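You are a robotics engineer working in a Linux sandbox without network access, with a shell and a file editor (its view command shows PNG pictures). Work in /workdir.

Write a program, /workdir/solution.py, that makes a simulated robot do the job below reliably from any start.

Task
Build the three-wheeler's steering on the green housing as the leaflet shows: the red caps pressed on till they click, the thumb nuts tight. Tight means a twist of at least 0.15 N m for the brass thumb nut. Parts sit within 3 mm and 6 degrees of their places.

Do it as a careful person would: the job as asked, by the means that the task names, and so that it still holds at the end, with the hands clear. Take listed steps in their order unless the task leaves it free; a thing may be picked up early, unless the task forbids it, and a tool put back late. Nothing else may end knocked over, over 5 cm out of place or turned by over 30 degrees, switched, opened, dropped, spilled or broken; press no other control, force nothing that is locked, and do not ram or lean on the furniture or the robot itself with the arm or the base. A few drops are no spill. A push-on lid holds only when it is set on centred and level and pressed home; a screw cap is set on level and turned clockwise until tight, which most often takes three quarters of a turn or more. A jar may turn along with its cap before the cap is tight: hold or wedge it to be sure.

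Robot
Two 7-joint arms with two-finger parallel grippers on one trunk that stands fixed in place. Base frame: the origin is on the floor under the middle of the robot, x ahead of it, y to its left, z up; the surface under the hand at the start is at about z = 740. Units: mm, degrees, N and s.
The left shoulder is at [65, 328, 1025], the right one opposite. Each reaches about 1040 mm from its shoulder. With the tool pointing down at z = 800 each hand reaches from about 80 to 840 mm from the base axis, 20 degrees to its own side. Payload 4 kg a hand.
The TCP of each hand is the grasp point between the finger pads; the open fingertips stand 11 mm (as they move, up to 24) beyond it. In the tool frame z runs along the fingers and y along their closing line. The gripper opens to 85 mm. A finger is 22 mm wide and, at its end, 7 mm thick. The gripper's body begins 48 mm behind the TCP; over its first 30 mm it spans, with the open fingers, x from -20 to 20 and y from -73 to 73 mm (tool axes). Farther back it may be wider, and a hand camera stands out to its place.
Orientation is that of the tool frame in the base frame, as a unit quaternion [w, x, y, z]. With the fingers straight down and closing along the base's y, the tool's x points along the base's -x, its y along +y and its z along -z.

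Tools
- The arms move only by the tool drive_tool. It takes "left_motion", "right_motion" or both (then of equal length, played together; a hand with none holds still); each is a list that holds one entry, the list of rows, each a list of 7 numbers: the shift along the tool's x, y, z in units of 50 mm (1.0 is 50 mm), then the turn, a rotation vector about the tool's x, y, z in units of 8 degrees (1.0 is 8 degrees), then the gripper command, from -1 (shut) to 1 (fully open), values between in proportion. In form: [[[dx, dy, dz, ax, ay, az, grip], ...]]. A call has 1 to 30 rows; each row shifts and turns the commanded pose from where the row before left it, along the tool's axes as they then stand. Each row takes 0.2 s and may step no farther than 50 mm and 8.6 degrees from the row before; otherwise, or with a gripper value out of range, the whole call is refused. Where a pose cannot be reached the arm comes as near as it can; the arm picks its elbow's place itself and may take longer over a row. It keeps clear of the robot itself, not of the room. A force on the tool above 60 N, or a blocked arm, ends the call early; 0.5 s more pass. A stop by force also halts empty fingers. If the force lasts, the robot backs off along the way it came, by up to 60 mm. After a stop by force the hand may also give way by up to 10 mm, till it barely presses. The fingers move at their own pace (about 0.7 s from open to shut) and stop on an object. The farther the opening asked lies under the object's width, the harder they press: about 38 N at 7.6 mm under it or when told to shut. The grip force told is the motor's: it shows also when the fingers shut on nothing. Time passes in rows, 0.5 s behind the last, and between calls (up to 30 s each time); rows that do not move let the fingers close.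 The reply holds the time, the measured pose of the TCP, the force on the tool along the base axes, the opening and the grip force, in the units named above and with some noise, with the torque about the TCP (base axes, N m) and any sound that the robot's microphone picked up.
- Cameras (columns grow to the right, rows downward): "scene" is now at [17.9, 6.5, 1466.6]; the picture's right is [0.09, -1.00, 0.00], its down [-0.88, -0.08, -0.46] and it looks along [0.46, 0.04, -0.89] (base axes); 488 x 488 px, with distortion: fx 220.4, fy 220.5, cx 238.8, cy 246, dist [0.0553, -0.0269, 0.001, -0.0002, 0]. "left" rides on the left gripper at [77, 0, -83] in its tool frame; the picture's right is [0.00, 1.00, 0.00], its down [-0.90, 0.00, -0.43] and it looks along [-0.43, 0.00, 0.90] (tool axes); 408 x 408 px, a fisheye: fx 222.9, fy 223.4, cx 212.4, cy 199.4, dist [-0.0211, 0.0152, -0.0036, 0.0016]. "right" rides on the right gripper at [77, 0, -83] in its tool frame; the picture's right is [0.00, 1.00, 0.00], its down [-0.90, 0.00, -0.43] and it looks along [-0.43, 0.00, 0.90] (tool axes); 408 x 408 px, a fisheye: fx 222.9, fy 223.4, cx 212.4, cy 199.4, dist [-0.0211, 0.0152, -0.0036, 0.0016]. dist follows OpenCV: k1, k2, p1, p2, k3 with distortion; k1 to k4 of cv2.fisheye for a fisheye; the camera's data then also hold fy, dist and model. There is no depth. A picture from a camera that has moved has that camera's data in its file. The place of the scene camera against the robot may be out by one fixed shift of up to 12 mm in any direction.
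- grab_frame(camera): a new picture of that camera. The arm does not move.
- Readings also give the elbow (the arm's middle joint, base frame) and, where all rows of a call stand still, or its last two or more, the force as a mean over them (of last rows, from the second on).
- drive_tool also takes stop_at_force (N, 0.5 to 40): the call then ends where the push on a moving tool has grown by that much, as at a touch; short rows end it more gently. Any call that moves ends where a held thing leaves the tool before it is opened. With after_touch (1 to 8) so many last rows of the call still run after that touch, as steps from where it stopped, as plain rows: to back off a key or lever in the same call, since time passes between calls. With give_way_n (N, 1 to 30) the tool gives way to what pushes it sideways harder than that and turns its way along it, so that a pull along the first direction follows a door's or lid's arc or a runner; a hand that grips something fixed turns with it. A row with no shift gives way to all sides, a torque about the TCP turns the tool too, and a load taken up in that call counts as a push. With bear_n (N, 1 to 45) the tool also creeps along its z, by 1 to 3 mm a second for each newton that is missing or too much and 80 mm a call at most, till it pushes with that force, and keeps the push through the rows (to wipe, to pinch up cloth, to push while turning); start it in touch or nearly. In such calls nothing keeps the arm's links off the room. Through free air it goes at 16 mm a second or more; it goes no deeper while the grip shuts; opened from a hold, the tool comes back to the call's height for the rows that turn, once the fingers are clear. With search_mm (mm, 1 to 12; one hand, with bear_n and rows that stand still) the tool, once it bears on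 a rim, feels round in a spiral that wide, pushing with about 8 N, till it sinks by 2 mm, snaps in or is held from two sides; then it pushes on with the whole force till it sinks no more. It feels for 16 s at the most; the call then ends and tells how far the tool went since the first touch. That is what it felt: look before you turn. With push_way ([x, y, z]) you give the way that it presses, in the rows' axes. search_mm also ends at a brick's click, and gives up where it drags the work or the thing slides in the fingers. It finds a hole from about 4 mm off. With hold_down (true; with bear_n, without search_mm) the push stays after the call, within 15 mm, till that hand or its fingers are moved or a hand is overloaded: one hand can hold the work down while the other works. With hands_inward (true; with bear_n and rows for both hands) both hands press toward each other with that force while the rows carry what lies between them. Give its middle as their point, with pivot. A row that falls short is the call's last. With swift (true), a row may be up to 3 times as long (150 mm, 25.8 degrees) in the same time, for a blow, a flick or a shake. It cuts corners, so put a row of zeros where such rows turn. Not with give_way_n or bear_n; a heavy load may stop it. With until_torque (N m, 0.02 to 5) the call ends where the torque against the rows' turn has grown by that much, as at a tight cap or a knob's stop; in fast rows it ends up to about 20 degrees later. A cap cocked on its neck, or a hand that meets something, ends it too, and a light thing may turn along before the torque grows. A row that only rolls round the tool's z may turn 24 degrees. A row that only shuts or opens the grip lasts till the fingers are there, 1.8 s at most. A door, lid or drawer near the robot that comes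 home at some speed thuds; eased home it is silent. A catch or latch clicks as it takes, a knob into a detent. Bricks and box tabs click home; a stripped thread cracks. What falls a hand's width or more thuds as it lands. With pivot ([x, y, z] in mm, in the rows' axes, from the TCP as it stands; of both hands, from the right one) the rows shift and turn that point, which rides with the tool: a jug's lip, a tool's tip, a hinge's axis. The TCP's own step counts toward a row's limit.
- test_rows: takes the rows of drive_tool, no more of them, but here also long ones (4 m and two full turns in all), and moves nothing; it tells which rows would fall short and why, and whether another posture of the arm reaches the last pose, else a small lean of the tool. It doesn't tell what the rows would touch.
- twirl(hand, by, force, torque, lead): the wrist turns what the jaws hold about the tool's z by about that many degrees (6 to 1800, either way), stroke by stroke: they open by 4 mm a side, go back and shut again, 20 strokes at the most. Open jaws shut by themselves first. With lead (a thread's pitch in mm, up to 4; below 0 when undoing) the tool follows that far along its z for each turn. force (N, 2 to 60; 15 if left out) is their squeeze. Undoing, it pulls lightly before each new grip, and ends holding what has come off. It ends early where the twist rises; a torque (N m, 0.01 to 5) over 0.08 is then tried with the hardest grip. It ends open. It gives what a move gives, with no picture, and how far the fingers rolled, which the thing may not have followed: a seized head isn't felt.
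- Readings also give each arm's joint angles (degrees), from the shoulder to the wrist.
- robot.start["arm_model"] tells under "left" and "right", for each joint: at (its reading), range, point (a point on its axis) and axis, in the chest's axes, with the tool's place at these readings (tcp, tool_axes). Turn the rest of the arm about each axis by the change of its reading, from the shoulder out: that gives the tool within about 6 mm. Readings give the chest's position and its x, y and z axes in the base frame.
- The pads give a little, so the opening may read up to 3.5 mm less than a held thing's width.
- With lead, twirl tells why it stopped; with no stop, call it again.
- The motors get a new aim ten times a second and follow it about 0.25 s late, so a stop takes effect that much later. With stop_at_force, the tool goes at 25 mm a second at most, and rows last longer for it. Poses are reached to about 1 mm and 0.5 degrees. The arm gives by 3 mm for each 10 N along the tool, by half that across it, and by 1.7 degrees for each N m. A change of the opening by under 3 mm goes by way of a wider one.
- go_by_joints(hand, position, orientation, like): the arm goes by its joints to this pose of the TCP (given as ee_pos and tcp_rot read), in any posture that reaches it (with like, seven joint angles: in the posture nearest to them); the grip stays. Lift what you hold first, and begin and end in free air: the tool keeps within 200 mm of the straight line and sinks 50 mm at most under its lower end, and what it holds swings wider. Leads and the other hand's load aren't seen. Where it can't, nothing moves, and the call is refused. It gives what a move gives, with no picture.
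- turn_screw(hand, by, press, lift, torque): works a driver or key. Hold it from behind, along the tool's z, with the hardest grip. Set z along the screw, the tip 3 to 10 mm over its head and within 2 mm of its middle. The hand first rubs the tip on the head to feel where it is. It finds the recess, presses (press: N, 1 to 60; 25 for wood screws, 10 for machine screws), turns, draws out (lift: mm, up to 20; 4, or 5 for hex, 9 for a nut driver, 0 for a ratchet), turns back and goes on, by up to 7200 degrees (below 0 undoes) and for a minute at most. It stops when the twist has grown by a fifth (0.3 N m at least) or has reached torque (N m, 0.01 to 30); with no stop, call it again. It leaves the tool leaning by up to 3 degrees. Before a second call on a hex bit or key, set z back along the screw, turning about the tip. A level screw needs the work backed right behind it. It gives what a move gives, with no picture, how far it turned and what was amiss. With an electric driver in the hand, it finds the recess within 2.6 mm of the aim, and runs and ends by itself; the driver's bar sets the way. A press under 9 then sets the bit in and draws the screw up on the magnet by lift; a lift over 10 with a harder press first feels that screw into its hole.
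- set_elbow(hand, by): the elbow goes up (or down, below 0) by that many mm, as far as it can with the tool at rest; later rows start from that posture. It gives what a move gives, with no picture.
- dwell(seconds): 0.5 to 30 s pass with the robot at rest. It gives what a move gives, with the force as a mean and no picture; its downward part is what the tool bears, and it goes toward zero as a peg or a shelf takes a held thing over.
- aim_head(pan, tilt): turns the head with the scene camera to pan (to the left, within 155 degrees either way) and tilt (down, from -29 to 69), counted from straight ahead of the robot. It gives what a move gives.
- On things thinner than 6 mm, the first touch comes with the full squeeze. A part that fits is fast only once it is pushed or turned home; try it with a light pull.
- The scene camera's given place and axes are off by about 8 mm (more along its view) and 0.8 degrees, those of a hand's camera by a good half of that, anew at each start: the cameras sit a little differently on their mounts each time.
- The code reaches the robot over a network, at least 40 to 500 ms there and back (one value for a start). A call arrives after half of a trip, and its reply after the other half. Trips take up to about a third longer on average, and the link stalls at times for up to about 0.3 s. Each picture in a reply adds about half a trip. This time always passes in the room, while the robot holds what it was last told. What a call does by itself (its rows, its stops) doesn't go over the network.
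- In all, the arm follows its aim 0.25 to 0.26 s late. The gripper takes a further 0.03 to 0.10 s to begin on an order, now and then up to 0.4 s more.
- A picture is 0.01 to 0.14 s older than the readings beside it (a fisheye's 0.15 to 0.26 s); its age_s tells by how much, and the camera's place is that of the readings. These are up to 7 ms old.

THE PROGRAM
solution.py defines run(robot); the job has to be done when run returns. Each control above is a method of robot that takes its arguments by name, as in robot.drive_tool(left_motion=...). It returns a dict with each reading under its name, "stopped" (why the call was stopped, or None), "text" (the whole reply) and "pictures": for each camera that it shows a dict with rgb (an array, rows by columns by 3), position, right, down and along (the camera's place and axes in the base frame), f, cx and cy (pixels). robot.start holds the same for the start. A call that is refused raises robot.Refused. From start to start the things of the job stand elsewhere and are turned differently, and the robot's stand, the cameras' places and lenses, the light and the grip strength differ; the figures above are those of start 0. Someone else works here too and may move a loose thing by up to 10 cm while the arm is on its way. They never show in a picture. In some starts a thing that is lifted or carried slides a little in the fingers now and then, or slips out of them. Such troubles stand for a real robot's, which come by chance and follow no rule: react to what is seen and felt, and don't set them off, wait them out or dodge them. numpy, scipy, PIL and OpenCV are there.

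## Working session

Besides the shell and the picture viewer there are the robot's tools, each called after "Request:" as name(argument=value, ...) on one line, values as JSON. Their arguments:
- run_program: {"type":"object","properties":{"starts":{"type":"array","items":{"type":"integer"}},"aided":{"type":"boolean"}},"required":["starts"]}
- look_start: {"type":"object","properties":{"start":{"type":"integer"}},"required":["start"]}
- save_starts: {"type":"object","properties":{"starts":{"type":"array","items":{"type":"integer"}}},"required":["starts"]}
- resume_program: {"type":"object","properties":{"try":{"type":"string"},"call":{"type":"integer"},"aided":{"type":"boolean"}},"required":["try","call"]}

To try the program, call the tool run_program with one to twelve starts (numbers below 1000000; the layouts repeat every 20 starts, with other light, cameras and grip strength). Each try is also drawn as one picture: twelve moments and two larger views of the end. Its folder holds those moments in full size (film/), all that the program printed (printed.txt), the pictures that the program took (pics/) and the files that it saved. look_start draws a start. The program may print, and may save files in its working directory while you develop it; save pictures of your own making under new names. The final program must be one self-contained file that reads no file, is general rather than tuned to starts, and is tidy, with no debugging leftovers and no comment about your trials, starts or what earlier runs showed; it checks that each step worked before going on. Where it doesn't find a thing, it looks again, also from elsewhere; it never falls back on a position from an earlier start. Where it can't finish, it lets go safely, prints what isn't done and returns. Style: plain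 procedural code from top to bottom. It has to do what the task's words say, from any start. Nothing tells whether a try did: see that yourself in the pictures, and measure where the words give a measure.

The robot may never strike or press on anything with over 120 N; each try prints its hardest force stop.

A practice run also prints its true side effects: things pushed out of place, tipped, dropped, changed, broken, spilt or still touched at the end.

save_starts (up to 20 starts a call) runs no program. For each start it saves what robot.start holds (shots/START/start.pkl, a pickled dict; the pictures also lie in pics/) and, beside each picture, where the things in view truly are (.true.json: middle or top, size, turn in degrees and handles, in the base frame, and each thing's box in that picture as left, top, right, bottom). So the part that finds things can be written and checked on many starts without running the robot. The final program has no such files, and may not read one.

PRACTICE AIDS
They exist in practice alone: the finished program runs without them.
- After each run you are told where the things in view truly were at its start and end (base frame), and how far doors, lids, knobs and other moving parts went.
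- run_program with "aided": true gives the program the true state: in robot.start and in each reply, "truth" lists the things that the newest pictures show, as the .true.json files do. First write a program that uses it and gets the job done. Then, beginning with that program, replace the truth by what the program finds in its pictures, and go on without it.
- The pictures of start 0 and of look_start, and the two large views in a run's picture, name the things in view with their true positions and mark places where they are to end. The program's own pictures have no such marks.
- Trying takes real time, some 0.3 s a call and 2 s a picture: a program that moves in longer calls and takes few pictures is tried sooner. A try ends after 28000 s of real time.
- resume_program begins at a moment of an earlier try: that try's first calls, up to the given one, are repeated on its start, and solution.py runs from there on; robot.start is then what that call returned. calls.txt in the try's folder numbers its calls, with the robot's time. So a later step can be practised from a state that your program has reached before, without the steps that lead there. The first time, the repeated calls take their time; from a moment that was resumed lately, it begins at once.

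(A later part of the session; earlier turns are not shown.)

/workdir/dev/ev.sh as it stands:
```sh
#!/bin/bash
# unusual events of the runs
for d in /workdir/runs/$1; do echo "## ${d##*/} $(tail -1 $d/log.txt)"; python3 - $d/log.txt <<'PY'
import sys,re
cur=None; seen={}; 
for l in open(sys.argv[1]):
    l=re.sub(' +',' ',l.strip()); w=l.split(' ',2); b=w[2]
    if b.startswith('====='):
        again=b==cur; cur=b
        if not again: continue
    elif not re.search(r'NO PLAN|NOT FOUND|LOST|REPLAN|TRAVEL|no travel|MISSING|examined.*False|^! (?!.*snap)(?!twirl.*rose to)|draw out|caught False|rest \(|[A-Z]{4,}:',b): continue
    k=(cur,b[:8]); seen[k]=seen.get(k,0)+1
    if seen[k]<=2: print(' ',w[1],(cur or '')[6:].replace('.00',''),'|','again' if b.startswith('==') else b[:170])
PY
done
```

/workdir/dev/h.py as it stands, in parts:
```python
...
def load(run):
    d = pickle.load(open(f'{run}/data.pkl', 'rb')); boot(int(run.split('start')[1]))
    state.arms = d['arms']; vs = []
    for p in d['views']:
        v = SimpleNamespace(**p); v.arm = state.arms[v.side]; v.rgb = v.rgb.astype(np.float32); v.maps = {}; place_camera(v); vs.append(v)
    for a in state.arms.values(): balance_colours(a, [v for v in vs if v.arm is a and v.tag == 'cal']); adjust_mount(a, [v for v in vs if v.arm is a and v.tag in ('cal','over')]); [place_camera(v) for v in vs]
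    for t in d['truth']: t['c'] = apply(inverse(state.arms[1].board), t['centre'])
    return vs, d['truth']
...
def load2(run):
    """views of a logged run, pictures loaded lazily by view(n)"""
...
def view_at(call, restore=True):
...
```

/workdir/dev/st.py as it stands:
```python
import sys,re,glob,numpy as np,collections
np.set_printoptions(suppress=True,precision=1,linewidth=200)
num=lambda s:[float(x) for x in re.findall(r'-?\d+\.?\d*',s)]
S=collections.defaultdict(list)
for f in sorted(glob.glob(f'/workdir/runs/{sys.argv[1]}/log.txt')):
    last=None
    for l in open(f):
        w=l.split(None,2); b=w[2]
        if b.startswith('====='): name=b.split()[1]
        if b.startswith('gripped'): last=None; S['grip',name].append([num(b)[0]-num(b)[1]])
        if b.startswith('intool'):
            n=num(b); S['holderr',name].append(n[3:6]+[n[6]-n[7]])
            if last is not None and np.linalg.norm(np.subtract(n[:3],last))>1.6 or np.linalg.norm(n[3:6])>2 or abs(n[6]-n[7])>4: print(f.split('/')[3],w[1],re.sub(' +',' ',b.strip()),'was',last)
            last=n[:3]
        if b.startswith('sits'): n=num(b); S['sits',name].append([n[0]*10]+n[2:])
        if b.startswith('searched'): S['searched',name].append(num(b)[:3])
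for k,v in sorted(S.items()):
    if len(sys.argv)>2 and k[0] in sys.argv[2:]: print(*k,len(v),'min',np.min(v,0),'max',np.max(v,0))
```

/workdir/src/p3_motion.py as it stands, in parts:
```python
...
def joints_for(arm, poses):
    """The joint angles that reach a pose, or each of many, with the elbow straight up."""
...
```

Request:
run_program(starts=[100,101,102,103,104,105,108,109,110,111,116,117])

```text
start 100: the program ran to its end; ended at 2020 s after 886 calls; force stops 0; side effects: none; picture: runs/023_start100/film.png
truly, at the start (base frame, mm): white nylon bush middle [566.0, 331.0, 762.0], turned -90.0 degrees; pink wheel knuckle middle [792.0, 595.0, 770.0], turned -103.0 degrees; yellow return block middle [847.0, 374.0, 748.0], turned -150.0 degrees; white nylon bush middle [566.0, -59.0, 762.0], turned -90.0 degrees; pink wheel knuckle middle [496.0, -316.0, 772.0], turned 120.0 degrees; yellow return block middle [709.0, 6.0, 760.0], turned 58.0 degrees; silver track rod middle [683.0, 276.0, 769.0], turned -13.0 degrees; blue clamp plate middle [776.0, 31.0, 766.0], turned -90.0 degrees; orange reflector middle [725.0, 72.0, 766.0], turned -179.0 degrees; red push-on cap middle [566.0, 391.0, 766.0], turned 90.0 degrees; brass thumb nut middle [566.0, 451.0, 766.0], turned 90.0 degrees; red push-on cap middle [566.0, -119.0, 766.0], turned 90.0 degrees; brass thumb nut middle [566.0, -179.0, 766.0], turned 90.0 degrees; green steering housing middle [637.0, 136.0, 811.0], turned -90.0 degrees; steering board middle [666.0, 136.0, 776.0], turned -90.0 degrees
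truly, at the end (base frame, mm): pink wheel knuckle middle [631.0, 229.0, 807.0], turned -89.0 degrees; yellow return block middle [586.0, 154.0, 800.0], turned -89.0 degrees; pink wheel knuckle middle [634.0, 44.0, 807.0], turned -88.0 degrees; yellow return block middle [587.0, 117.0, 800.0], turned 91.0 degrees; silver track rod middle [586.0, 135.0, 813.0], turned 91.0 degrees; blue clamp plate middle [636.0, 136.0, 825.0], turned -89.0 degrees; orange reflector middle [559.0, 135.0, 806.0], turned 91.0 degrees; red push-on cap middle [585.0, 204.0, 821.0], turned 93.0 degrees; brass thumb nut middle [636.0, 168.0, 835.0], turned 60.0 degrees; red push-on cap middle [586.0, 66.0, 821.0], turned 143.0 degrees; brass thumb nut middle [636.0, 104.0, 835.0], turned 71.0 degrees; red towel middle [475.0, -609.0, 759.0], its own corners [[379.0, -660.0, 758.0], [404.0, -528.0, 743.0], [414.0, -531.0, 758.0], [499.0, -680.0, 781.0]], 29% lying open; green steering housing middle [637.0, 136.0, 811.0], turned -89.0 degrees
The steering is built.

start 101: the program ran to its end; ended at 1713 s after 712 calls; force stops 0; side effects: none; picture: runs/023_start101/film.png
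truly, at the start (base frame, mm): white nylon bush middle [616.0, 231.0, 762.0], turned -90.0 degrees; pink wheel knuckle middle [560.0, 181.0, 777.0], turned -11.0 degrees; yellow return block middle [637.0, -68.0, 760.0], turned -149.0 degrees; white nylon bush middle [616.0, -159.0, 762.0], turned -90.0 degrees; pink wheel knuckle middle [701.0, -277.0, 782.0], turned 12.0 degrees; yellow return block middle [518.0, -259.0, 748.0], turned -56.0 degrees; silver track rod middle [826.0, 141.0, 772.0], turned -90.0 degrees; blue clamp plate middle [826.0, -69.0, 766.0], turned -90.0 degrees; orange reflector middle [700.0, -178.0, 766.0], turned -179.0 degrees; red push-on cap middle [616.0, 291.0, 766.0], turned 90.0 degrees; brass thumb nut middle [616.0, 351.0, 766.0], turned 90.0 degrees; red push-on cap middle [616.0, -219.0, 766.0], turned 90.0 degrees; brass thumb nut middle [616.0, -279.0, 766.0], turned 90.0 degrees; green steering housing middle [687.0, 36.0, 811.0], turned -90.0 degrees; steering board middle [716.0, 36.0, 776.0], turned -90.0 degrees
truly, at the end (base frame, mm): white nylon bush middle [685.0, 104.0, 794.0], turned -86.0 degrees; pink wheel knuckle middle [682.0, 129.0, 807.0], turned -90.0 degrees; yellow return block middle [636.0, 54.0, 800.0], turned 90.0 degrees; pink wheel knuckle middle [683.0, -56.0, 807.0], turned -89.0 degrees; yellow return block middle [636.0, 18.0, 800.0], turned -90.0 degrees; silver track rod middle [636.0, 36.0, 813.0], turned -90.0 degrees; blue clamp plate middle [685.0, 37.0, 825.0], turned 90.0 degrees; orange reflector middle [608.0, 36.0, 806.0], turned 90.0 degrees; red push-on cap middle [635.0, 105.0, 821.0], turned 97.0 degrees; brass thumb nut middle [686.0, 68.0, 835.0], turned 55.0 degrees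; red push-on cap middle [636.0, -33.0, 821.0], turned 167.0 degrees; brass thumb nut middle [686.0, 4.0, 835.0], turned -177.0 degrees
The steering is built.

start 102: the program ran to its end; ended at 2394 s after 1012 calls; force stops 0; side effects: none; picture: runs/023_start102/film.png
truly, at the start (base frame, mm): white nylon bush middle [566.0, 231.0, 762.0], turned -90.0 degrees; pink wheel knuckle middle [796.0, 519.0, 769.0], turned -2.0 degrees; yellow return block middle [524.0, 124.0, 760.0], turned -66.0 degrees; white nylon bush middle [566.0, -159.0, 762.0], turned -90.0 degrees; pink wheel knuckle middle [693.0, -305.0, 782.0], turned -7.0 degrees; yellow return block middle [628.0, -281.0, 760.0], turned -90.0 degrees; silver track rod middle [621.0, 457.0, 750.0], turned -18.0 degrees; blue clamp plate middle [776.0, -69.0, 766.0], turned -90.0 degrees; orange reflector middle [470.0, -15.0, 754.0], turned -177.0 degrees; red push-on cap middle [566.0, 291.0, 766.0], turned 90.0 degrees; brass thumb nut middle [566.0, 351.0, 766.0], turned 90.0 degrees; red push-on cap middle [566.0, -219.0, 766.0], turned 90.0 degrees; brass thumb nut middle [566.0, -279.0, 766.0], turned 90.0 degrees; green steering housing middle [637.0, 36.0, 811.0], turned -90.0 degrees; steering board middle [666.0, 36.0, 776.0], turned -90.0 degrees
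truly, at the end (base frame, mm): white nylon bush middle [635.0, 103.0, 794.0], turned -85.0 degrees; pink wheel knuckle middle [631.0, 128.0, 807.0], turned -89.0 degrees; yellow return block middle [586.0, 53.0, 800.0], turned -89.0 degrees; pink wheel knuckle middle [634.0, -57.0, 807.0], turned -88.0 degrees; yellow return block middle [587.0, 17.0, 800.0], turned -89.0 degrees; silver track rod middle [586.0, 35.0, 813.0], turned -89.0 degrees; blue clamp plate middle [637.0, 36.0, 825.0], turned -90.0 degrees; orange reflector middle [559.0, 35.0, 806.0], turned -89.0 degrees; red push-on cap middle [585.0, 103.0, 821.0], turned 97.0 degrees; brass thumb nut middle [636.0, 68.0, 835.0], turned -82.0 degrees; red push-on cap middle [587.0, -34.0, 821.0], turned -165.0 degrees; brass thumb nut middle [636.0, 4.0, 835.0], turned 71.0 degrees
The steering is built.

start 103: the program ran to its end; ended at 1573 s after 674 calls; force stops 0; side effects: none; picture: runs/023_start103/film.png
truly, at the start (base frame, mm): white nylon bush middle [516.0, 281.0, 762.0], turned -90.0 degrees; pink wheel knuckle middle [742.0, 431.0, 777.0], turned -180.0 degrees; yellow return block middle [672.0, 143.0, 760.0], turned 32.0 degrees; white nylon bush middle [516.0, -109.0, 762.0], turned -90.0 degrees; pink wheel knuckle middle [658.0, -205.0, 782.0], turned -63.0 degrees; yellow return block middle [658.0, 23.0, 760.0], turned -99.0 degrees; silver track rod middle [726.0, 191.0, 772.0], turned -90.0 degrees; blue clamp plate middle [726.0, -19.0, 766.0], turned -90.0 degrees; orange reflector middle [478.0, 110.0, 766.0], turned -92.0 degrees; red push-on cap middle [516.0, 341.0, 766.0], turned 90.0 degrees; brass thumb nut middle [516.0, 401.0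, 766.0], turned 90.0 degrees; red push-on cap middle [516.0, -169.0, 766.0], turned 90.0 degrees; brass thumb nut middle [516.0, -229.0, 766.0], turned 90.0 degrees; green steering housing middle [588.0, 86.0, 811.0], turned -90.0 degrees; steering board middle [616.0, 86.0, 776.0], turned -90.0 degrees
truly, at the end (base frame, mm): pink wheel knuckle middle [581.0, 178.0, 807.0], turned -89.0 degrees; yellow return block middle [535.0, 103.0, 800.0], turned 91.0 degrees; pink wheel knuckle middle [584.0, -7.0, 807.0], turned -88.0 degrees; yellow return block middle [537.0, 67.0, 800.0], turned -89.0 degrees; silver track rod middle [536.0, 84.0, 813.0], turned -89.0 degrees; blue clamp plate middle [586.0, 86.0, 825.0], turned -89.0 degrees; orange reflector middle [508.0, 84.0, 806.0], turned 91.0 degrees; red push-on cap middle [535.0, 153.0, 821.0], turned 101.0 degrees; brass thumb nut middle [586.0, 118.0, 835.0], turned 54.0 degrees; red push-on cap middle [537.0, 16.0, 821.0], turned 166.0 degrees; brass thumb nut middle [586.0, 54.0, 835.0], turned 73.0 degrees; green steering housing middle [588.0, 86.0, 811.0], turned -89.0 degrees; red towel middle [425.0, -659.0, 759.0], its own corners [[329.0, -710.0, 758.0], [354.0, -578.0, 743.0], [364.0, -581.0, 758.0], [449.0, -731.0, 781.0]], 29% lying open; steering board middle [616.0, 86.0, 776.0], turned -90.0 degrees
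The steering is built.

start 104: the program ran to its end; ended at 1543 s after 674 calls; force stops 0; side effects: none; picture: runs/023_start104/film.png
truly, at the start (base frame, mm): white nylon bush middle [516.0, 281.0, 762.0], turned -90.0 degrees; pink wheel knuckle middle [830.0, 401.0, 770.0], turned -12.0 degrees; yellow return block middle [558.0, 461.0, 760.0], turned 40.0 degrees; white nylon bush middle [516.0, -109.0, 762.0], turned -90.0 degrees; pink wheel knuckle middle [623.0, -275.0, 782.0], turned 131.0 degrees; yellow return block middle [468.0, -148.0, 760.0], turned -31.0 degrees; silver track rod middle [577.0, 264.0, 769.0], turned -106.0 degrees; blue clamp plate middle [726.0, -19.0, 766.0], turned -90.0 degrees; orange reflector middle [609.0, -71.0, 766.0], turned -171.0 degrees; red push-on cap middle [516.0, 341.0, 766.0], turned 90.0 degrees; brass thumb nut middle [516.0, 401.0, 766.0], turned 90.0 degrees; red push-on cap middle [516.0, -169.0, 766.0], turned 90.0 degrees; brass thumb nut middle [516.0, -229.0, 766.0], turned 90.0 degrees; green steering housing middle [587.0, 86.0, 811.0], turned -90.0 degrees; steering board middle [616.0, 86.0, 776.0], turned -90.0 degrees
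truly, at the end (base frame, mm): pink wheel knuckle middle [582.0, 178.0, 807.0], turned -90.0 degrees; yellow return block middle [536.0, 103.0, 800.0], turned -89.0 degrees; pink wheel knuckle middle [583.0, -7.0, 807.0], turned -89.0 degrees; yellow return block middle [536.0, 67.0, 800.0], turned -89.0 degrees; silver track rod middle [536.0, 85.0, 813.0], turned 91.0 degrees; blue clamp plate middle [586.0, 85.0, 825.0], turned -89.0 degrees; orange reflector middle [508.0, 85.0, 806.0], turned -89.0 degrees; red push-on cap middle [535.0, 154.0, 821.0], turned 92.0 degrees; brass thumb nut middle [586.0, 118.0, 835.0], turned 84.0 degrees; red push-on cap middle [537.0, 16.0, 821.0], turned 171.0 degrees; brass thumb nut middle [586.0, 54.0, 835.0], turned 102.0 degrees; green steering housing middle [587.0, 86.0, 811.0], turned -89.0 degrees; red towel middle [425.0, -659.0, 759.0], its own corners [[329.0, -710.0, 758.0], [354.0, -578.0, 743.0], [364.0, -581.0, 758.0], [449.0, -730.0, 781.0]], 29% lying open; steering board middle [616.0, 86.0, 776.0], turned -90.0 degrees
The steering is built.

start 105: the program ran to its end; ended at 1850 s after 791 calls; force stops 0; side effects: none; picture: runs/023_start105/film.png
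truly, at the start (base frame, mm): white nylon bush middle [516.0, 231.0, 762.0], turned -90.0 degrees; pink wheel knuckle middle [701.0, 503.0, 770.0], turned 65.0 degrees; yellow return block middle [478.0, 195.0, 760.0], turned 24.0 degrees; white nylon bush middle [516.0, -159.0, 762.0], turned -90.0 degrees; pink wheel knuckle middle [881.0, -199.0, 777.0], turned 90.0 degrees; yellow return block middle [664.0, 147.0, 760.0], turned -102.0 degrees; silver track rod middle [655.0, 252.0, 769.0], turned 2.0 degrees; blue clamp plate middle [726.0, -69.0, 766.0], turned -90.0 degrees; orange reflector middle [658.0, -14.0, 766.0], turned -85.0 degrees; red push-on cap middle [516.0, 291.0, 766.0], turned 90.0 degrees; brass thumb nut middle [516.0, 351.0, 766.0], turned 90.0 degrees; red push-on cap middle [516.0, -219.0, 766.0], turned 90.0 degrees; brass thumb nut middle [516.0, -279.0, 766.0], turned 90.0 degrees; green steering housing middle [587.0, 36.0, 811.0], turned -90.0 degrees; steering board middle [616.0, 36.0, 776.0], turned -90.0 degrees
truly, at the end (base frame, mm): pink wheel knuckle middle [582.0, 128.0, 807.0], turned -90.0 degrees; yellow return block middle [535.0, 54.0, 800.0], turned 90.0 degrees; pink wheel knuckle middle [583.0, -57.0, 807.0], turned -89.0 degrees; yellow return block middle [536.0, 17.0, 800.0], turned -90.0 degrees; silver track rod middle [536.0, 35.0, 813.0], turned -90.0 degrees; blue clamp plate middle [586.0, 36.0, 825.0], turned -90.0 degrees; orange reflector middle [508.0, 35.0, 806.0], turned -89.0 degrees; red push-on cap middle [535.0, 104.0, 821.0], turned 104.0 degrees; brass thumb nut middle [586.0, 68.0, 835.0], turned 69.0 degrees; red push-on cap middle [536.0, -33.0, 821.0], turned 156.0 degrees;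 brass thumb nut middle [586.0, 4.0, 835.0], turned 57.0 degrees; green steering housing middle [587.0, 36.0, 811.0], turned -90.0 degrees; red towel middle [425.0, -709.0, 759.0], its own corners [[329.0, -760.0, 758.0], [354.0, -628.0, 743.0], [364.0, -631.0, 758.0], [449.0, -780.0, 781.0]], 29% lying open
The steering is built.

start 108: the program ran to its end; ended at 1485 s after 593 calls; force stops 0; side effects: none; picture: runs/023_start108/film.png
truly, at the start (base frame, mm): white nylon bush middle [516.0, 281.0, 762.0], turned -90.0 degrees; pink wheel knuckle middle [646.0, 302.0, 782.0], turned -11.0 degrees; yellow return block middle [724.0, 446.0, 760.0], turned 115.0 degrees; white nylon bush middle [516.0, -109.0, 762.0], turned -90.0 degrees; pink wheel knuckle middle [768.0, -277.0, 776.0], turned 39.0 degrees; yellow return block middle [653.0, -28.0, 760.0], turned -16.0 degrees; silver track rod middle [727.0, 211.0, 770.0], turned 66.0 degrees; blue clamp plate middle [726.0, -19.0, 766.0], turned -90.0 degrees; orange reflector middle [497.0, 8.0, 766.0], turned -170.0 degrees; red push-on cap middle [516.0, 341.0, 766.0], turned 90.0 degrees; brass thumb nut middle [516.0, 401.0, 766.0], turned 90.0 degrees; red push-on cap middle [516.0, -169.0, 766.0], turned 90.0 degrees; brass thumb nut middle [516.0, -229.0, 766.0], turned 90.0 degrees; green steering housing middle [588.0, 86.0, 811.0], turned -90.0 degrees
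truly, at the end (base frame, mm): pink wheel knuckle middle [583.0, 178.0, 807.0], turned -91.0 degrees; yellow return block middle [537.0, 104.0, 800.0], turned 90.0 degrees; pink wheel knuckle middle [582.0, -7.0, 807.0], turned -90.0 degrees; yellow return block middle [536.0, 68.0, 800.0], turned 90.0 degrees; silver track rod middle [536.0, 86.0, 813.0], turned 90.0 degrees; blue clamp plate middle [586.0, 86.0, 825.0], turned -90.0 degrees; orange reflector middle [508.0, 86.0, 806.0], turned -90.0 degrees; red push-on cap middle [537.0, 155.0, 821.0], turned 92.0 degrees; brass thumb nut middle [586.0, 118.0, 835.0], turned 68.0 degrees; red push-on cap middle [536.0, 17.0, 821.0], turned 166.0 degrees; brass thumb nut middle [586.0, 54.0, 835.0], turned 81.0 degrees; green steering housing middle [588.0, 86.0, 811.0], turned -90.0 degrees; red towel middle [425.0, -659.0, 759.0], its own corners [[329.0, -710.0, 758.0], [354.0, -578.0, 743.0], [364.0, -581.0, 758.0], [449.0, -731.0, 781.0]], 29% lying open; steering board middle [616.0, 86.0, 776.0], turned -90.0 degrees
The steering is built.

start 109: the program ran to its end; ended at 1658 s after 638 calls; force stops 0; side effects: none; picture: runs/023_start109/film.png
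truly, at the start (base frame, mm): white nylon bush middle [516.0, 131.0, 762.0], turned -90.0 degrees; pink wheel knuckle middle [574.0, 444.0, 770.0], turned -13.0 degrees; yellow return block middle [449.0, 195.0, 748.0], turned -7.0 degrees; white nylon bush middle [516.0, -259.0, 762.0], turned -90.0 degrees; pink wheel knuckle middle [727.0, -389.0, 782.0], turned -168.0 degrees; yellow return block middle [565.0, -233.0, 760.0], turned 47.0 degrees; silver track rod middle [658.0, 139.0, 769.0], turned 166.0 degrees; blue clamp plate middle [726.0, -169.0, 766.0], turned -90.0 degrees; orange reflector middle [648.0, -142.0, 766.0], turned 71.0 degrees; red push-on cap middle [516.0, 191.0, 766.0], turned 90.0 degrees; brass thumb nut middle [516.0, 251.0, 766.0], turned 90.0 degrees; red push-on cap middle [516.0, -319.0, 766.0], turned 90.0 degrees; brass thumb nut middle [516.0, -379.0, 766.0], turned 90.0 degrees; green steering housing middle [588.0, -64.0, 811.0], turned -90.0 degrees; steering board middle [616.0, -64.0, 776.0], turned -90.0 degrees
truly, at the end (base frame, mm): pink wheel knuckle middle [583.0, 29.0, 807.0], turned -91.0 degrees; yellow return block middle [536.0, -45.0, 800.0], turned -91.0 degrees; pink wheel knuckle middle [582.0, -156.0, 807.0], turned -90.0 degrees; yellow return block middle [536.0, -82.0, 800.0], turned 90.0 degrees; silver track rod middle [536.0, -63.0, 813.0], turned 89.0 degrees; blue clamp plate middle [586.0, -63.0, 825.0], turned 90.0 degrees; orange reflector middle [509.0, -63.0, 806.0], turned 90.0 degrees; red push-on cap middle [537.0, 6.0, 821.0], turned 110.0 degrees; brass thumb nut middle [586.0, -32.0, 835.0], turned 67.0 degrees; red push-on cap middle [535.0, -132.0, 821.0], turned 169.0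 degrees; brass thumb nut middle [586.0, -96.0, 835.0], turned 64.0 degrees; green steering housing middle [587.0, -64.0, 811.0], turned -91.0 degrees
The steering is built.

start 110: the program ran to its end; ended at 1785 s after 730 calls; force stops 0; side effects: none; picture: runs/023_start110/film.png
truly, at the start (base frame, mm): white nylon bush middle [516.0, 231.0, 762.0], turned -90.0 degrees; pink wheel knuckle middle [457.0, 246.0, 777.0], turned -2.0 degrees; yellow return block middle [635.0, 147.0, 760.0], turned 95.0 degrees; white nylon bush middle [516.0, -159.0, 762.0], turned -90.0 degrees; pink wheel knuckle middle [835.0, -224.0, 770.0], turned -5.0 degrees; yellow return block middle [452.0, -12.0, 748.0], turned 79.0 degrees; silver track rod middle [708.0, 219.0, 770.0], turned -84.0 degrees; blue clamp plate middle [726.0, -69.0, 766.0], turned -90.0 degrees; orange reflector middle [668.0, 80.0, 766.0], turned -14.0 degrees; red push-on cap middle [516.0, 291.0, 766.0], turned 90.0 degrees; brass thumb nut middle [516.0, 351.0, 766.0], turned 90.0 degrees; red push-on cap middle [516.0, -219.0, 766.0], turned 90.0 degrees; brass thumb nut middle [516.0, -279.0, 766.0], turned 90.0 degrees; green steering housing middle [587.0, 36.0, 811.0], turned -90.0 degrees; steering board middle [616.0, 36.0, 776.0], turned -90.0 degrees
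truly, at the end (base frame, mm): pink wheel knuckle middle [583.0, 129.0, 807.0], turned -91.0 degrees; yellow return block middle [536.0, 55.0, 800.0], turned 90.0 degrees; pink wheel knuckle middle [582.0, -56.0, 807.0], turned -90.0 degrees; yellow return block middle [536.0, 18.0, 800.0], turned 89.0 degrees; silver track rod middle [536.0, 37.0, 813.0], turned -91.0 degrees; blue clamp plate middle [586.0, 36.0, 825.0], turned -91.0 degrees; orange reflector middle [509.0, 37.0, 806.0], turned 90.0 degrees; red push-on cap middle [536.0, 105.0, 821.0], turned 97.0 degrees; brass thumb nut middle [586.0, 68.0, 835.0], turned 68.0 degrees; red push-on cap middle [535.0, -32.0, 821.0], turned 173.0 degrees; brass thumb nut middle [586.0, 4.0, 835.0], turned 69.0 degrees; green steering housing middle [587.0, 36.0, 811.0], turned -91.0 degrees; red towel middle [425.0, -709.0, 759.0], its own corners [[329.0, -760.0, 758.0], [354.0, -628.0, 743.0], [364.0, -631.0, 758.0], [449.0, -780.0, 781.0]], 29% lying open
The steering is built.

start 111: the program ran to its end; ended at 1535 s after 635 calls; force stops 0; side effects: none; picture: runs/023_start111/film.png
truly, at the start (base frame, mm): white nylon bush middle [516.0, 231.0, 762.0], turned -90.0 degrees; pink wheel knuckle middle [763.0, 343.0, 781.0], turned -78.0 degrees; yellow return block middle [661.0, 308.0, 760.0], turned 162.0 degrees; white nylon bush middle [516.0, -159.0, 762.0], turned -90.0 degrees; pink wheel knuckle middle [376.0, -50.0, 770.0], turned 7.0 degrees; yellow return block middle [580.0, -343.0, 760.0], turned -177.0 degrees; silver track rod middle [650.0, 201.0, 769.0], turned -39.0 degrees; blue clamp plate middle [726.0, -69.0, 766.0], turned -90.0 degrees; orange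 reflector middle [517.0, -370.0, 743.0], turned 125.0 degrees; red push-on cap middle [516.0, 291.0, 766.0], turned 90.0 degrees; brass thumb nut middle [516.0, 351.0, 766.0], turned 90.0 degrees; red push-on cap middle [516.0, -219.0, 766.0], turned 90.0 degrees; brass thumb nut middle [516.0, -279.0, 766.0], turned 90.0 degrees; green steering housing middle [587.0, 36.0, 811.0], turned -90.0 degrees; steering board middle [616.0, 36.0, 776.0], turned -90.0 degrees
truly, at the end (base frame, mm): pink wheel knuckle middle [583.0, 129.0, 807.0], turned -90.0 degrees; yellow return block middle [536.0, 54.0, 800.0], turned -90.0 degrees; pink wheel knuckle middle [582.0, -56.0, 807.0], turned -90.0 degrees; yellow return block middle [536.0, 18.0, 800.0], turned -90.0 degrees; silver track rod middle [536.0, 36.0, 813.0], turned -91.0 degrees; blue clamp plate middle [586.0, 36.0, 825.0], turned -90.0 degrees; orange reflector middle [508.0, 37.0, 806.0], turned -91.0 degrees; red push-on cap middle [537.0, 105.0, 821.0], turned 99.0 degrees; brass thumb nut middle [586.0, 68.0, 835.0], turned 71.0 degrees; red push-on cap middle [535.0, -33.0, 821.0], turned 160.0 degrees; brass thumb nut middle [586.0, 4.0, 835.0], turned 84.0 degrees; green steering housing middle [587.0, 36.0, 811.0], turned -91.0 degrees; red towel middle [425.0, -709.0, 759.0], its own corners [[329.0, -760.0, 758.0], [354.0, -628.0, 743.0], [364.0, -631.0, 758.0], [449.0, -780.0, 781.0]], 29% lying open
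The steering is built.

start 116: the program ran to its end; ended at 1662 s after 742 calls; force stops 0; side effects: none; picture: runs/023_start116/film.png
truly, at the start (base frame, mm): white nylon bush middle [516.0, 231.0, 762.0], turned -90.0 degrees; pink wheel knuckle middle [626.0, 383.0, 782.0], turned -161.0 degrees; yellow return block middle [442.0, 185.0, 748.0], turned 87.0 degrees; white nylon bush middle [516.0, -159.0, 762.0], turned -90.0 degrees; pink wheel knuckle middle [607.0, -187.0, 782.0], turned -95.0 degrees; yellow return block middle [652.0, -26.0, 760.0], turned -165.0 degrees; silver track rod middle [672.0, 192.0, 770.0], turned -16.0 degrees; blue clamp plate middle [726.0, -69.0, 766.0], turned -90.0 degrees; orange reflector middle [442.0, 10.0, 743.0], turned 44.0 degrees; red push-on cap middle [516.0, 291.0, 766.0], turned 90.0 degrees; brass thumb nut middle [516.0, 351.0, 766.0], turned 90.0 degrees; red push-on cap middle [516.0, -219.0, 766.0], turned 90.0 degrees; brass thumb nut middle [516.0, -279.0, 766.0], turned 90.0 degrees; green steering housing middle [587.0, 36.0, 811.0], turned -90.0 degrees; steering board middle [616.0, 36.0, 776.0], turned -90.0 degrees
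truly, at the end (base frame, mm): pink wheel knuckle middle [582.0, 129.0, 807.0], turned -89.0 degrees; yellow return block middle [535.0, 54.0, 800.0], turned 90.0 degrees; pink wheel knuckle middle [583.0, -56.0, 807.0], turned -88.0 degrees; yellow return block middle [536.0, 18.0, 800.0], turned 90.0 degrees; silver track rod middle [536.0, 36.0, 813.0], turned -90.0 degrees; blue clamp plate middle [585.0, 37.0, 825.0], turned -90.0 degrees; orange reflector middle [509.0, 36.0, 806.0], turned -90.0 degrees; red push-on cap middle [536.0, 104.0, 821.0], turned 97.0 degrees; brass thumb nut middle [586.0, 69.0, 835.0], turned 66.0 degrees; red push-on cap middle [536.0, -33.0, 821.0], turned 164.0 degrees; brass thumb nut middle [586.0, 5.0, 835.0], turned 48.0 degrees; green steering housing middle [587.0, 37.0, 811.0], turned -90.0 degrees
The steering is built.

start 117: the program ran to its end; ended at 1849 s after 688 calls; force stops 0; side effects: none; picture: runs/023_start117/film.png
truly, at the start (base frame, mm): white nylon bush middle [566.0, 281.0, 762.0], turned -90.0 degrees; pink wheel knuckle middle [665.0, 295.0, 782.0], turned 83.0 degrees; yellow return block middle [498.0, 29.0, 748.0], turned -91.0 degrees; white nylon bush middle [566.0, -109.0, 762.0], turned -90.0 degrees; pink wheel knuckle middle [685.0, -103.0, 782.0], turned -118.0 degrees; yellow return block middle [544.0, -313.0, 748.0], turned 160.0 degrees; silver track rod middle [786.0, 168.0, 772.0], turned -76.0 degrees; blue clamp plate middle [776.0, -19.0, 766.0], turned -90.0 degrees; orange reflector middle [832.0, -197.0, 754.0], turned 75.0 degrees; red push-on cap middle [566.0, 341.0, 766.0], turned 90.0 degrees; brass thumb nut middle [566.0, 401.0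, 766.0], turned 90.0 degrees; red push-on cap middle [566.0, -169.0, 766.0], turned 90.0 degrees; brass thumb nut middle [566.0, -229.0, 766.0], turned 90.0 degrees; green steering housing middle [638.0, 86.0, 811.0], turned -90.0 degrees; steering board middle [666.0, 86.0, 776.0], turned -90.0 degrees
truly, at the end (base frame, mm): pink wheel knuckle middle [632.0, 178.0, 807.0], turned -89.0 degrees; yellow return block middle [586.0, 103.0, 800.0], turned -89.0 degrees; pink wheel knuckle middle [633.0, -7.0, 807.0], turned -89.0 degrees; yellow return block middle [587.0, 66.0, 800.0], turned 91.0 degrees; silver track rod middle [586.0, 85.0, 813.0], turned -89.0 degrees; blue clamp plate middle [635.0, 86.0, 825.0], turned -89.0 degrees; orange reflector middle [559.0, 84.0, 806.0], turned 91.0 degrees; red push-on cap middle [585.0, 153.0, 821.0], turned 102.0 degrees; brass thumb nut middle [636.0, 117.0, 835.0], turned 54.0 degrees; red push-on cap middle [587.0, 16.0, 821.0], turned 160.0 degrees; brass thumb nut middle [636.0, 53.0, 835.0], turned 73.0 degrees; red towel middle [475.0, -659.0, 759.0], its own corners [[379.0, -710.0, 758.0], [404.0, -578.0, 743.0], [414.0, -581.0, 758.0], [499.0, -731.0, 781.0]], 29% lying open; green steering housing middle [638.0, 85.0, 811.0], turned -89.0 degrees
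The steering is built.
```

```bash
cd /workdir; cp -r src src_023; dev/ev.sh '023*' | grep -v "MOVE\|again" | cut -c1-190; python3 dev/st.py '023*' holderr sits searched
```

```text
## 023_start100  2019.9 #886 END cpu 59.12
  #359 knuckle 68 | ! drive_tool [] stopped in row 10 (left hand): the held thing left the tool; the commanded pose is now the [0.0, -0.8, -0.1] [0.0, 0.3, -0.1]
  #359 knuckle 68 | TRAVEL FAILED [ -9.3 115. 104.7] [ 0.3 0. -1. ] 193.04 72.65 [ -5.7 38.5 20.5 83. -15.7 87.8 -41.8] [ -9.8 34. -0. 90.6 5.3 41.1 -13.1]
  #359 knuckle 68 | LOST
  #401 knuckle 68 | REPLAN False (0.09 True)
  #516 rod 0 | ! drive_tool [] stopped in row 8 (left hand): the held thing left the tool; the commanded pose is now the [-1.1, -0.4, 0.2] [0.1, -0.4, 0.5]
  #516 rod 0 | TRAVEL FAILED [-51. -0.1 80. ] [ 0.3 -0. -1. ] 161.58 91.97 [ 2.6 50.3 -8. 53. -5.7 78.6 89.8] [-23.9 34.5 -0. 95.7 11.3 35.3 -32.7]
  #516 rod 0 | LOST
## 023_start101  1713.2 #712 END cpu 51.05
  #325 knuckle -68 | REPLAN False (0.00 True)
  #490 plate 0 | REPLAN True (3.90 False)
  #491 plate 0 | ! drive_tool [] stopped in row 10 (right hand): the held thing left the tool; the commanded pose is now th [0.5, 0.1, 0.4] [-0.5, 1.4, 0.6]
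  #491 plate 0 | TRAVEL FAILED [-209.5 -92.8 12.6] [-0.2 -0.2 -0.9] 298.13 146.44 [18.3 63.7 1.4 23.6 6.9 83. 75.2] [ 35.6 54.4 0. 69.5 -3.8 76.1 -51.8]
  #491 plate 0 | LOST
  #523 plate 0 | REPLAN True (4.22 False)
## 023_start102  2394.2 #1012 END cpu 66.73
  #153 block -18 | TRAVEL FAILED [-50.6 -33.8 55.8] [ 0. 0.2 -1. ] 42.35 27.05 [ -2.8 86.4 109. 70.1 90.6 -99.5 -175.2] [ 25.9 47.9 0. 72.4 15.9 54.2 -73.1]
  #170 block -18 | TRAVEL FAILED [-49.7 -17.2 83. ] [-0. -0. -1.] 1.33 8.75 [ 14.1 81.4 103.1 51.3 88. -108.2 -175.3] [ 34.2 54. 0. 52.2 -1.5 75.8 -35.5]
  #393 knuckle -68 | REPLAN False (0.00 True)
  #480 rod 0 | ! drive_tool [] stopped in row 11 (left hand): the held thing left the tool; the commanded pose is now the [-0.4, -0.2, -0.9] [0.1, 0.0, 0.8]
  #480 rod 0 | TRAVEL FAILED [ 9.1 460.2 7.2] [-0.1 -0.1 -1. ] 0.52 0.34 [ 17.3 58.4 2.8 57.9 -7.7 70.2 -38.6] [ 18.5 58.6 0. 57.6 -5.4 70.3 -39.7]
  #480 rod 0 | LOST
  #558 rod 0 | REPLAN False (9.64 False)
  #757 plate 0 | ! drive_tool [] stopped in row 6 (right hand): the held thing left the tool; the commanded pose is now the [0.2, 1.0, 0.4] [0.2, -0.4, 0.2]
  #757 plate 0 | LOST
  #822 nut 32 | ! drive_tool ['heard: thud'] stopped in row 14 (left hand): the held thing left the tool; the commanded pose is now the [-0.2, -2.3, 1.0] [-0.7, 0.4, 0.2]
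  #822 nut 32 | TRAVEL FAILED [ 0.3 31.5 86.5] [-0. 0. -1.] 152.16 2.77 [ -6.3 42.9 -10.3 66.7 7. 71.1 -13.6] [-24.4 52.8 -0. 54.2 -0.2 73.4 -24.6]
  #822 nut 32 | LOST
  #969 nut -32 | caught False
## 023_start103  1573.4 #674 END cpu 47.09
  #308 bush -68 | TRAVEL FAILED [ 0.7 -66.6 77. ] [-0. -0. -1.] 1.19 9.22 [ 13.9 80.8 99.7 51.3 90.4 -106.2 -175. ] [ 34.3 54.5 0. 52.5 -1.5 75.1 -35.3]
  #477 cap 68 | TRAVEL FAILED [-54.9 75.6 103.6] [ 0.1 -0.1 -1. ] 10.61 76.11 [-33.3 33.7 23.9 94.3 -20.7 51.9 -54.9] [ -17.2 30.4 -0. 95.9 -5.5 47.5 -143.6]
## 023_start104  1542.7 #674 END cpu 36.94
  #280 bush -68 | TRAVEL FAILED [ 0.9 -66.9 77. ] [-0. -0. -1.] 2.24 8.77 [ 14.3 81.3 101.1 50.8 89.2 -107. -175.4] [ 34.3 54.4 0. 52.6 -1.5 75.1 -35.3]
  #284 knuckle 68 | CLEAR: rod
  #336 knuckle 68 | REPLAN False (0.81 True)
## 023_start105  1850.0 #791 END cpu 52.07
  #64  | ? knuckle MISSING
  #76 reflector 0 | draw out [-5. -8.7 0. ]
  #311 knuckle -68 | SEARCH: left overview []
  #330 knuckle -68 | SEARCH: right overview [(np.float64(0.79), array([ 286.2, -227.5, 9.9]))]
  #379 knuckle -68 | draw out [ -0. -35. 0.]
## 023_start108  1485.3 #593 END cpu 35.05
  #74 reflector 0 | draw out [-10. 0. 0.]
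## 023_start109  1658.3 #638 END cpu 36.12
  #63 reflector 0 | TRAVEL FAILED [ 63. -79.9 40.2] [-0.1 0.1 -1. ] 95.42 25.74 [ 47.1 82.9 -114.4 79.9 -91.1 -117.4 175.5] [14.1 55. 0. 59.1 7.5 68.8 66.1]
## 023_start110  1784.5 #730 END cpu 44.38
  #202 block -18 | TRAVEL FAILED [-169.5 -109.1 35.8] [-0. 0. -1.] 5.52 23.05 [ 1.4 95.2 115. 101.3 91.8 -116.9 -175.4] [ 35.8 33.8 0. 105.3 0. 40.9 -84.9]
  #368 knuckle -68 | draw out [-5. -8.7 0. ]
## 023_start111  1534.8 #635 END cpu 34.84
## 023_start116  1661.7 #742 END cpu 47.03
  #116 reflector 0 | ! drive_tool [] stopped in row 1 (left hand): the held thing left the tool; the commanded pose is now the [0.4, 0.7, -0.4] [0.5, -0.9, -0.3]
  #119 reflector 0 | LOST
  #378 bush -68 | TRAVEL FAILED [ 1.6 -66.7 77. ] [-0. -0. -1.] 1.63 7.82 [ 7.6 83.1 105.2 58.7 87.8 -109.7 -175.4] [ 30.4 50.4 0. 61.1 -1.7 70.5 -39. ]
## 023_start117  1848.4 #688 END cpu 43.58
  #493 plate 0 | REPLAN False (1.00 True)
  #494 plate 0 | ! drive_tool [] stopped in row 1 (right hand): the held thing left the tool; the commanded pose is now the [-0.9, -0.2, 0.3] [-0.4, 1.1, -0.9]
  #494 plate 0 | TRAVEL FAILED [ -1.9 -8.1 100.8] [ 0. 0.7 -0.7] 192.65 1.45 [ 0.7 82.9 40.1 22.6 5.5 72.1 -86.4] [ 18.5 52.5 0. 70.2 55. 53.9 -104. ]
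  #494 plate 0 | LOST
  #525 plate 0 | LOST
searched block 4 min [-1.8 -1.5 -0.2] max [0.7 0.7 1. ]
searched bush 10 min [-1.2 -1.2  4.4] max [1.1 0.9 6.3]
searched knuckle 3 min [ 0.5 -0.7 -1.7] max [ 1.1  1.2 -0.4]
searched nut 3 min [-1.  -1.5  4.8] max [ 0.3 -0.6  5.2]
searched plate 1 min [-0.4  0.2  0.1] max [-0.4  0.2  0.1]
searched rod 1 min [-2.4 -0.   3.2] max [-2.4 -0.   3.2]
sits block 25 min [ 7.  -1.  -2.3  0.1 -3.5 -0.8 -0.5] max [9.5 0.5 0.5 1.5 1.4 3.2 0.6]
sits bush 24 min [ 8.2 -0.9 -0.5  1.1 -2.5 -0.8 -1.1] max [ 9.2 -0.2  0.3  2.3  1.9  2.3  1.3]
sits cap 24 min [ 7.7 -0.8 -2.  -1.2 -1.6 -1.3 -1.9] max [ 9.1 -0.   1.9  0.2  2.2  1.1  1.2]
sits knuckle 24 min [ 5.9 -1.  -0.8 -0.9 -1.9 -0.6 -0.8] max [ 7.5 -0.3  0.9  0.2  2.   1.5  1.1]
sits nut 24 min [ 7.4 -0.7 -0.2  0.3 -2.4 -1.6 -2.6] max [ 8.6 -0.1  0.3  1.3  2.   1.4  2.6]
sits plate 12 min [ 8.3 -1.  -0.6  0.2 -0.2 -2.5 -0.2] max [8.8 0.  0.6 1.2 0.1 3.9 0.3]
sits reflector 12 min [ 7.9 -0.4 -0.7 -0.5 -0.9 -0.4 -0.6] max [9.1 0.7 0.7 0.8 1.2 1.  0.7]
sits rod 12 min [ 7.6 -0.5 -1.  -0.4 -0.3 -2.3 -0.3] max [ 8.4  0.4  1.5  0.7  0.1 -0.4  0.1]
```

View /workdir/runs/023_start102/film.png

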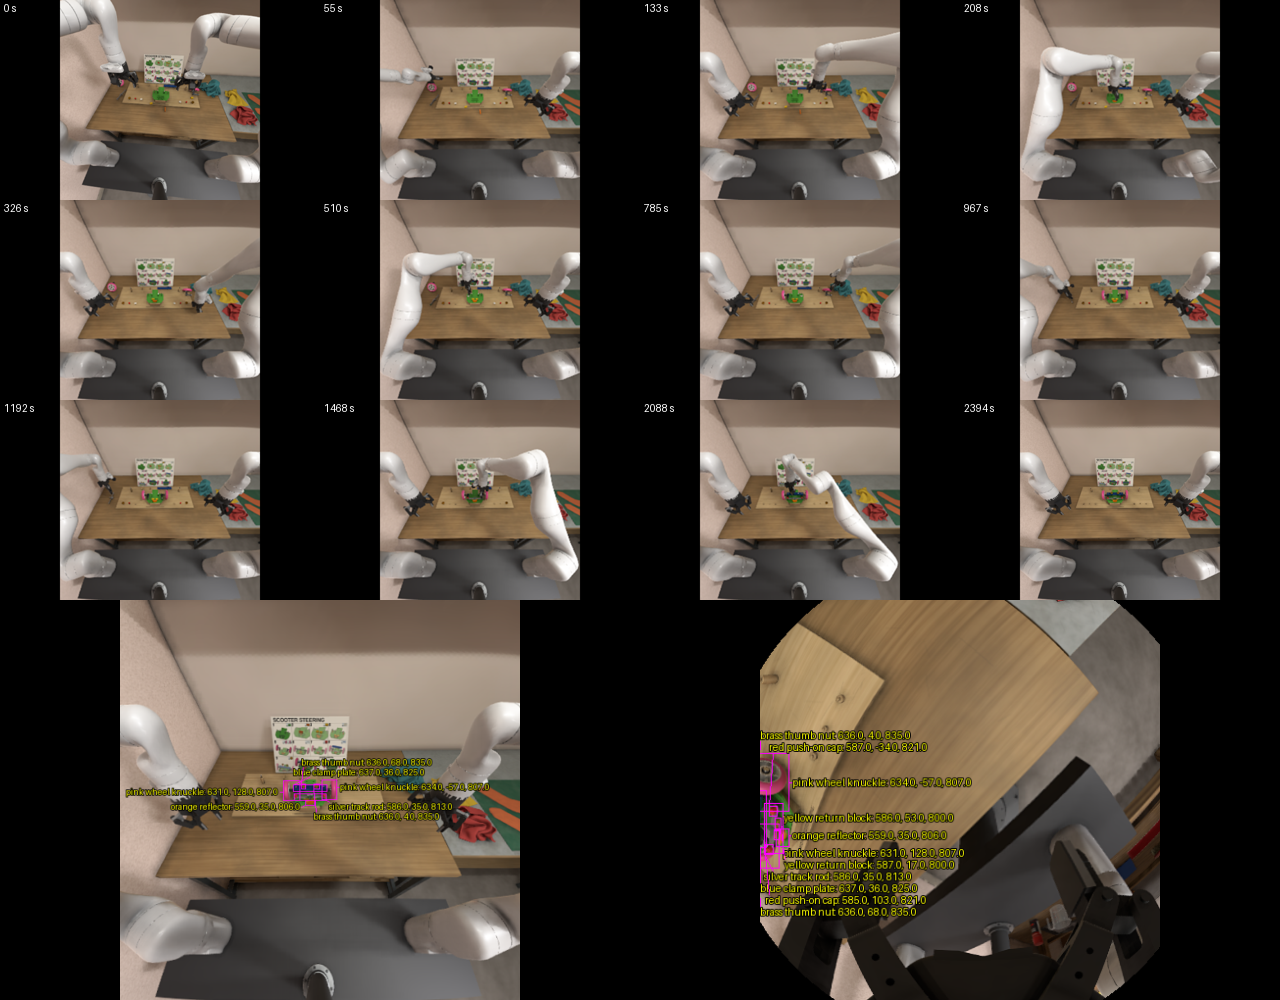

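```bash
cd /workdir && export OMP_NUM_THREADS=1 OPENBLAS_NUM_THREADS=1 && for s in 109 103; do grep -E "elbow|tuck|TRAVEL|board" runs/023_start$s/log.txt | head -12 | cut -c1-120; done; cat > dev/c19.py <<'E'
exec(open('/workdir/dev/h.py').read())
for r in sys.argv[1:]:
    load2(r); cp=pickle.load(open(RUN+'/cp0.pkl','rb'))
    for v in [view_at(v['call']) for v in D['views'] if v['call']<=cp['calls']]:
        print(v.call,v.arm.name,v.tool[:3,3].round(),v.tool[:3,2],joints_for(v.arm,v.tool).round())
E
python3 dev/c19.py 023_start103
```

```text
   47.7 #16 elbow -0.50 350.26
   55.2 #20 elbow 27.70 328.80
   64.8 #24 elbow 23.40 358.23
   70.3 #26 tuck 130.13 -32.20
   79.4 #27 tucked 193.32 -0.50
   86.6 #33 board [586.4 -63.7 791.1] [0.  0.  0.1] [  -2.4  -34.5 -107.4] [-0.3  0.1 -0.1] [1.1 1.  1. ]
  112.8 #45 elbow 22.00 860.96
  129.0 #51 elbow 19.80 1021.24
  138.7 #57 elbow -29.40 871.65
  145.0 #61 elbow -48.80 736.25
  145.0 #62 board [586.5 -63.4 791.2] [0.  0.  0.1] [   0.6  -34.9 -118. ] [ 0.2  0.1 -0.2] [1.1 1.1 1.2]
  151.3 #63 TRAVEL FAILED [ 63.  -79.9  40.2] [-0.1  0.1 -1. ] 95.42 25.74 [  47.1   82.9 -114.4   79.9  -91.1 -117.4  1
   36.9 #15 elbow -26.20 352.44
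   45.5 #19 tuck 116.00 -46.70
   50.0 #20 tucked 256.64 0.80
   58.0 #26 elbow 25.20 331.02
   62.7 #30 elbow 25.90 333.96
   65.3 #33 board [586.2  85.9 791.4] [ 0.  0. -0.] [  -3.6  -35.9 -102.5] [-0.2  0.5  0.2] [1.1 1.2 1.3]
   70.9 #36 elbow 28.90 350.72
   91.2 #47 elbow 17.00 903.54
  105.0 #53 elbow -11.10 886.28
  112.6 #57 elbow 16.90 1050.23
  117.3 #61 elbow 29.60 1079.72
  122.7 #65 elbow 20.40 957.10
6 left [-19. -23. 133.] [-0.    0.38 -0.92] [ -37.   52.   -0.   51.   18.   91. -129.]
8 left [-19.  54.  97.] [ 0.   -0.35 -0.94] [ -9.  37.  -0.  88. -25.  54. -85.]
10 left [-13.  10. 108.] [ 0.03  0.03 -1.  ] [-26.  41.  -0.  75.   3.  64. -72.]
12 left [-51.  10. 114.] [ 0.41 -0.07 -0.91] [-31.  26.  -0. 108.  20.  25. -38.]
16 left [-24.  20. 127.] [ 0.1  -0.28 -0.95] [-16.  32.  -0.  90. -19.  49.  65.]
18 left [ -9. 200. 168.] [ 0.49 -0.   -0.87] [ -7.  17.  -0. 112.   9.  22. -14.]
22 left [133. 364. 130.] [ 0.77 -0.2  -0.61] [  23.   38.    0.  103. -102.   30.  129.]
27 left [-10. 421. 167.] [ 0.49  0.   -0.87] [ 26.  21.   0. 105. -25.  29.  45.]
31 left [-100.  419.  167.] [ 0.06  0.   -1.  ] [23. 23.  0. 94. -1. 60. 24.]
33 left [-99. 172. 166.] [ 0.06  0.   -1.  ] [-10.  20.  -0. 100.   1.  57. -10.]
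38 right [-21.  -6. 135.] [-0.   -0.12 -0.99] [ 41.  59.   0.  33.  -5.  93. 131.]
40 right [-16. -47.  97.] [-0.    0.35 -0.93] [ 27.  45.   0.  73.  23.  55. 105.]
42 right [-10.  -2. 110.] [ 0.03 -0.03 -1.  ] [40. 56.  0. 42. -2. 81. 85.]
44 right [-63.  -4. 109.] [ 0.53  0.09 -0.84] [ 52.  36.   0.  94. -43.  32.  76.]
48 right [-22. -12. 127.] [ 0.1   0.29 -0.95] [ 34.  42.   0.  72.  13.  53. -43.]
50 right [  -7. -201.  168.] [ 0.49  0.01 -0.87] [ 30.  24.   0. 102. -28.  31.  51.]
54 right [ 133. -296.  129.] [ 0.77 -0.21 -0.61] [  24.   39.    0.  102. -102.   30.  129.]
58 right [  -9. -420.  167.] [ 0.5   0.   -0.87] [ -1.  17.  -0. 113.   2.  20.  -2.]
62 right [-100. -418.  169.] [ 0.06  0.   -1.  ] [ -0.  19.  -0. 101.   0.  58.  -1.]
66 right [ -96. -172.  163.] [ 0.06 -0.01 -1.  ] [31. 28.  0. 88. -2. 62. 32.]
```

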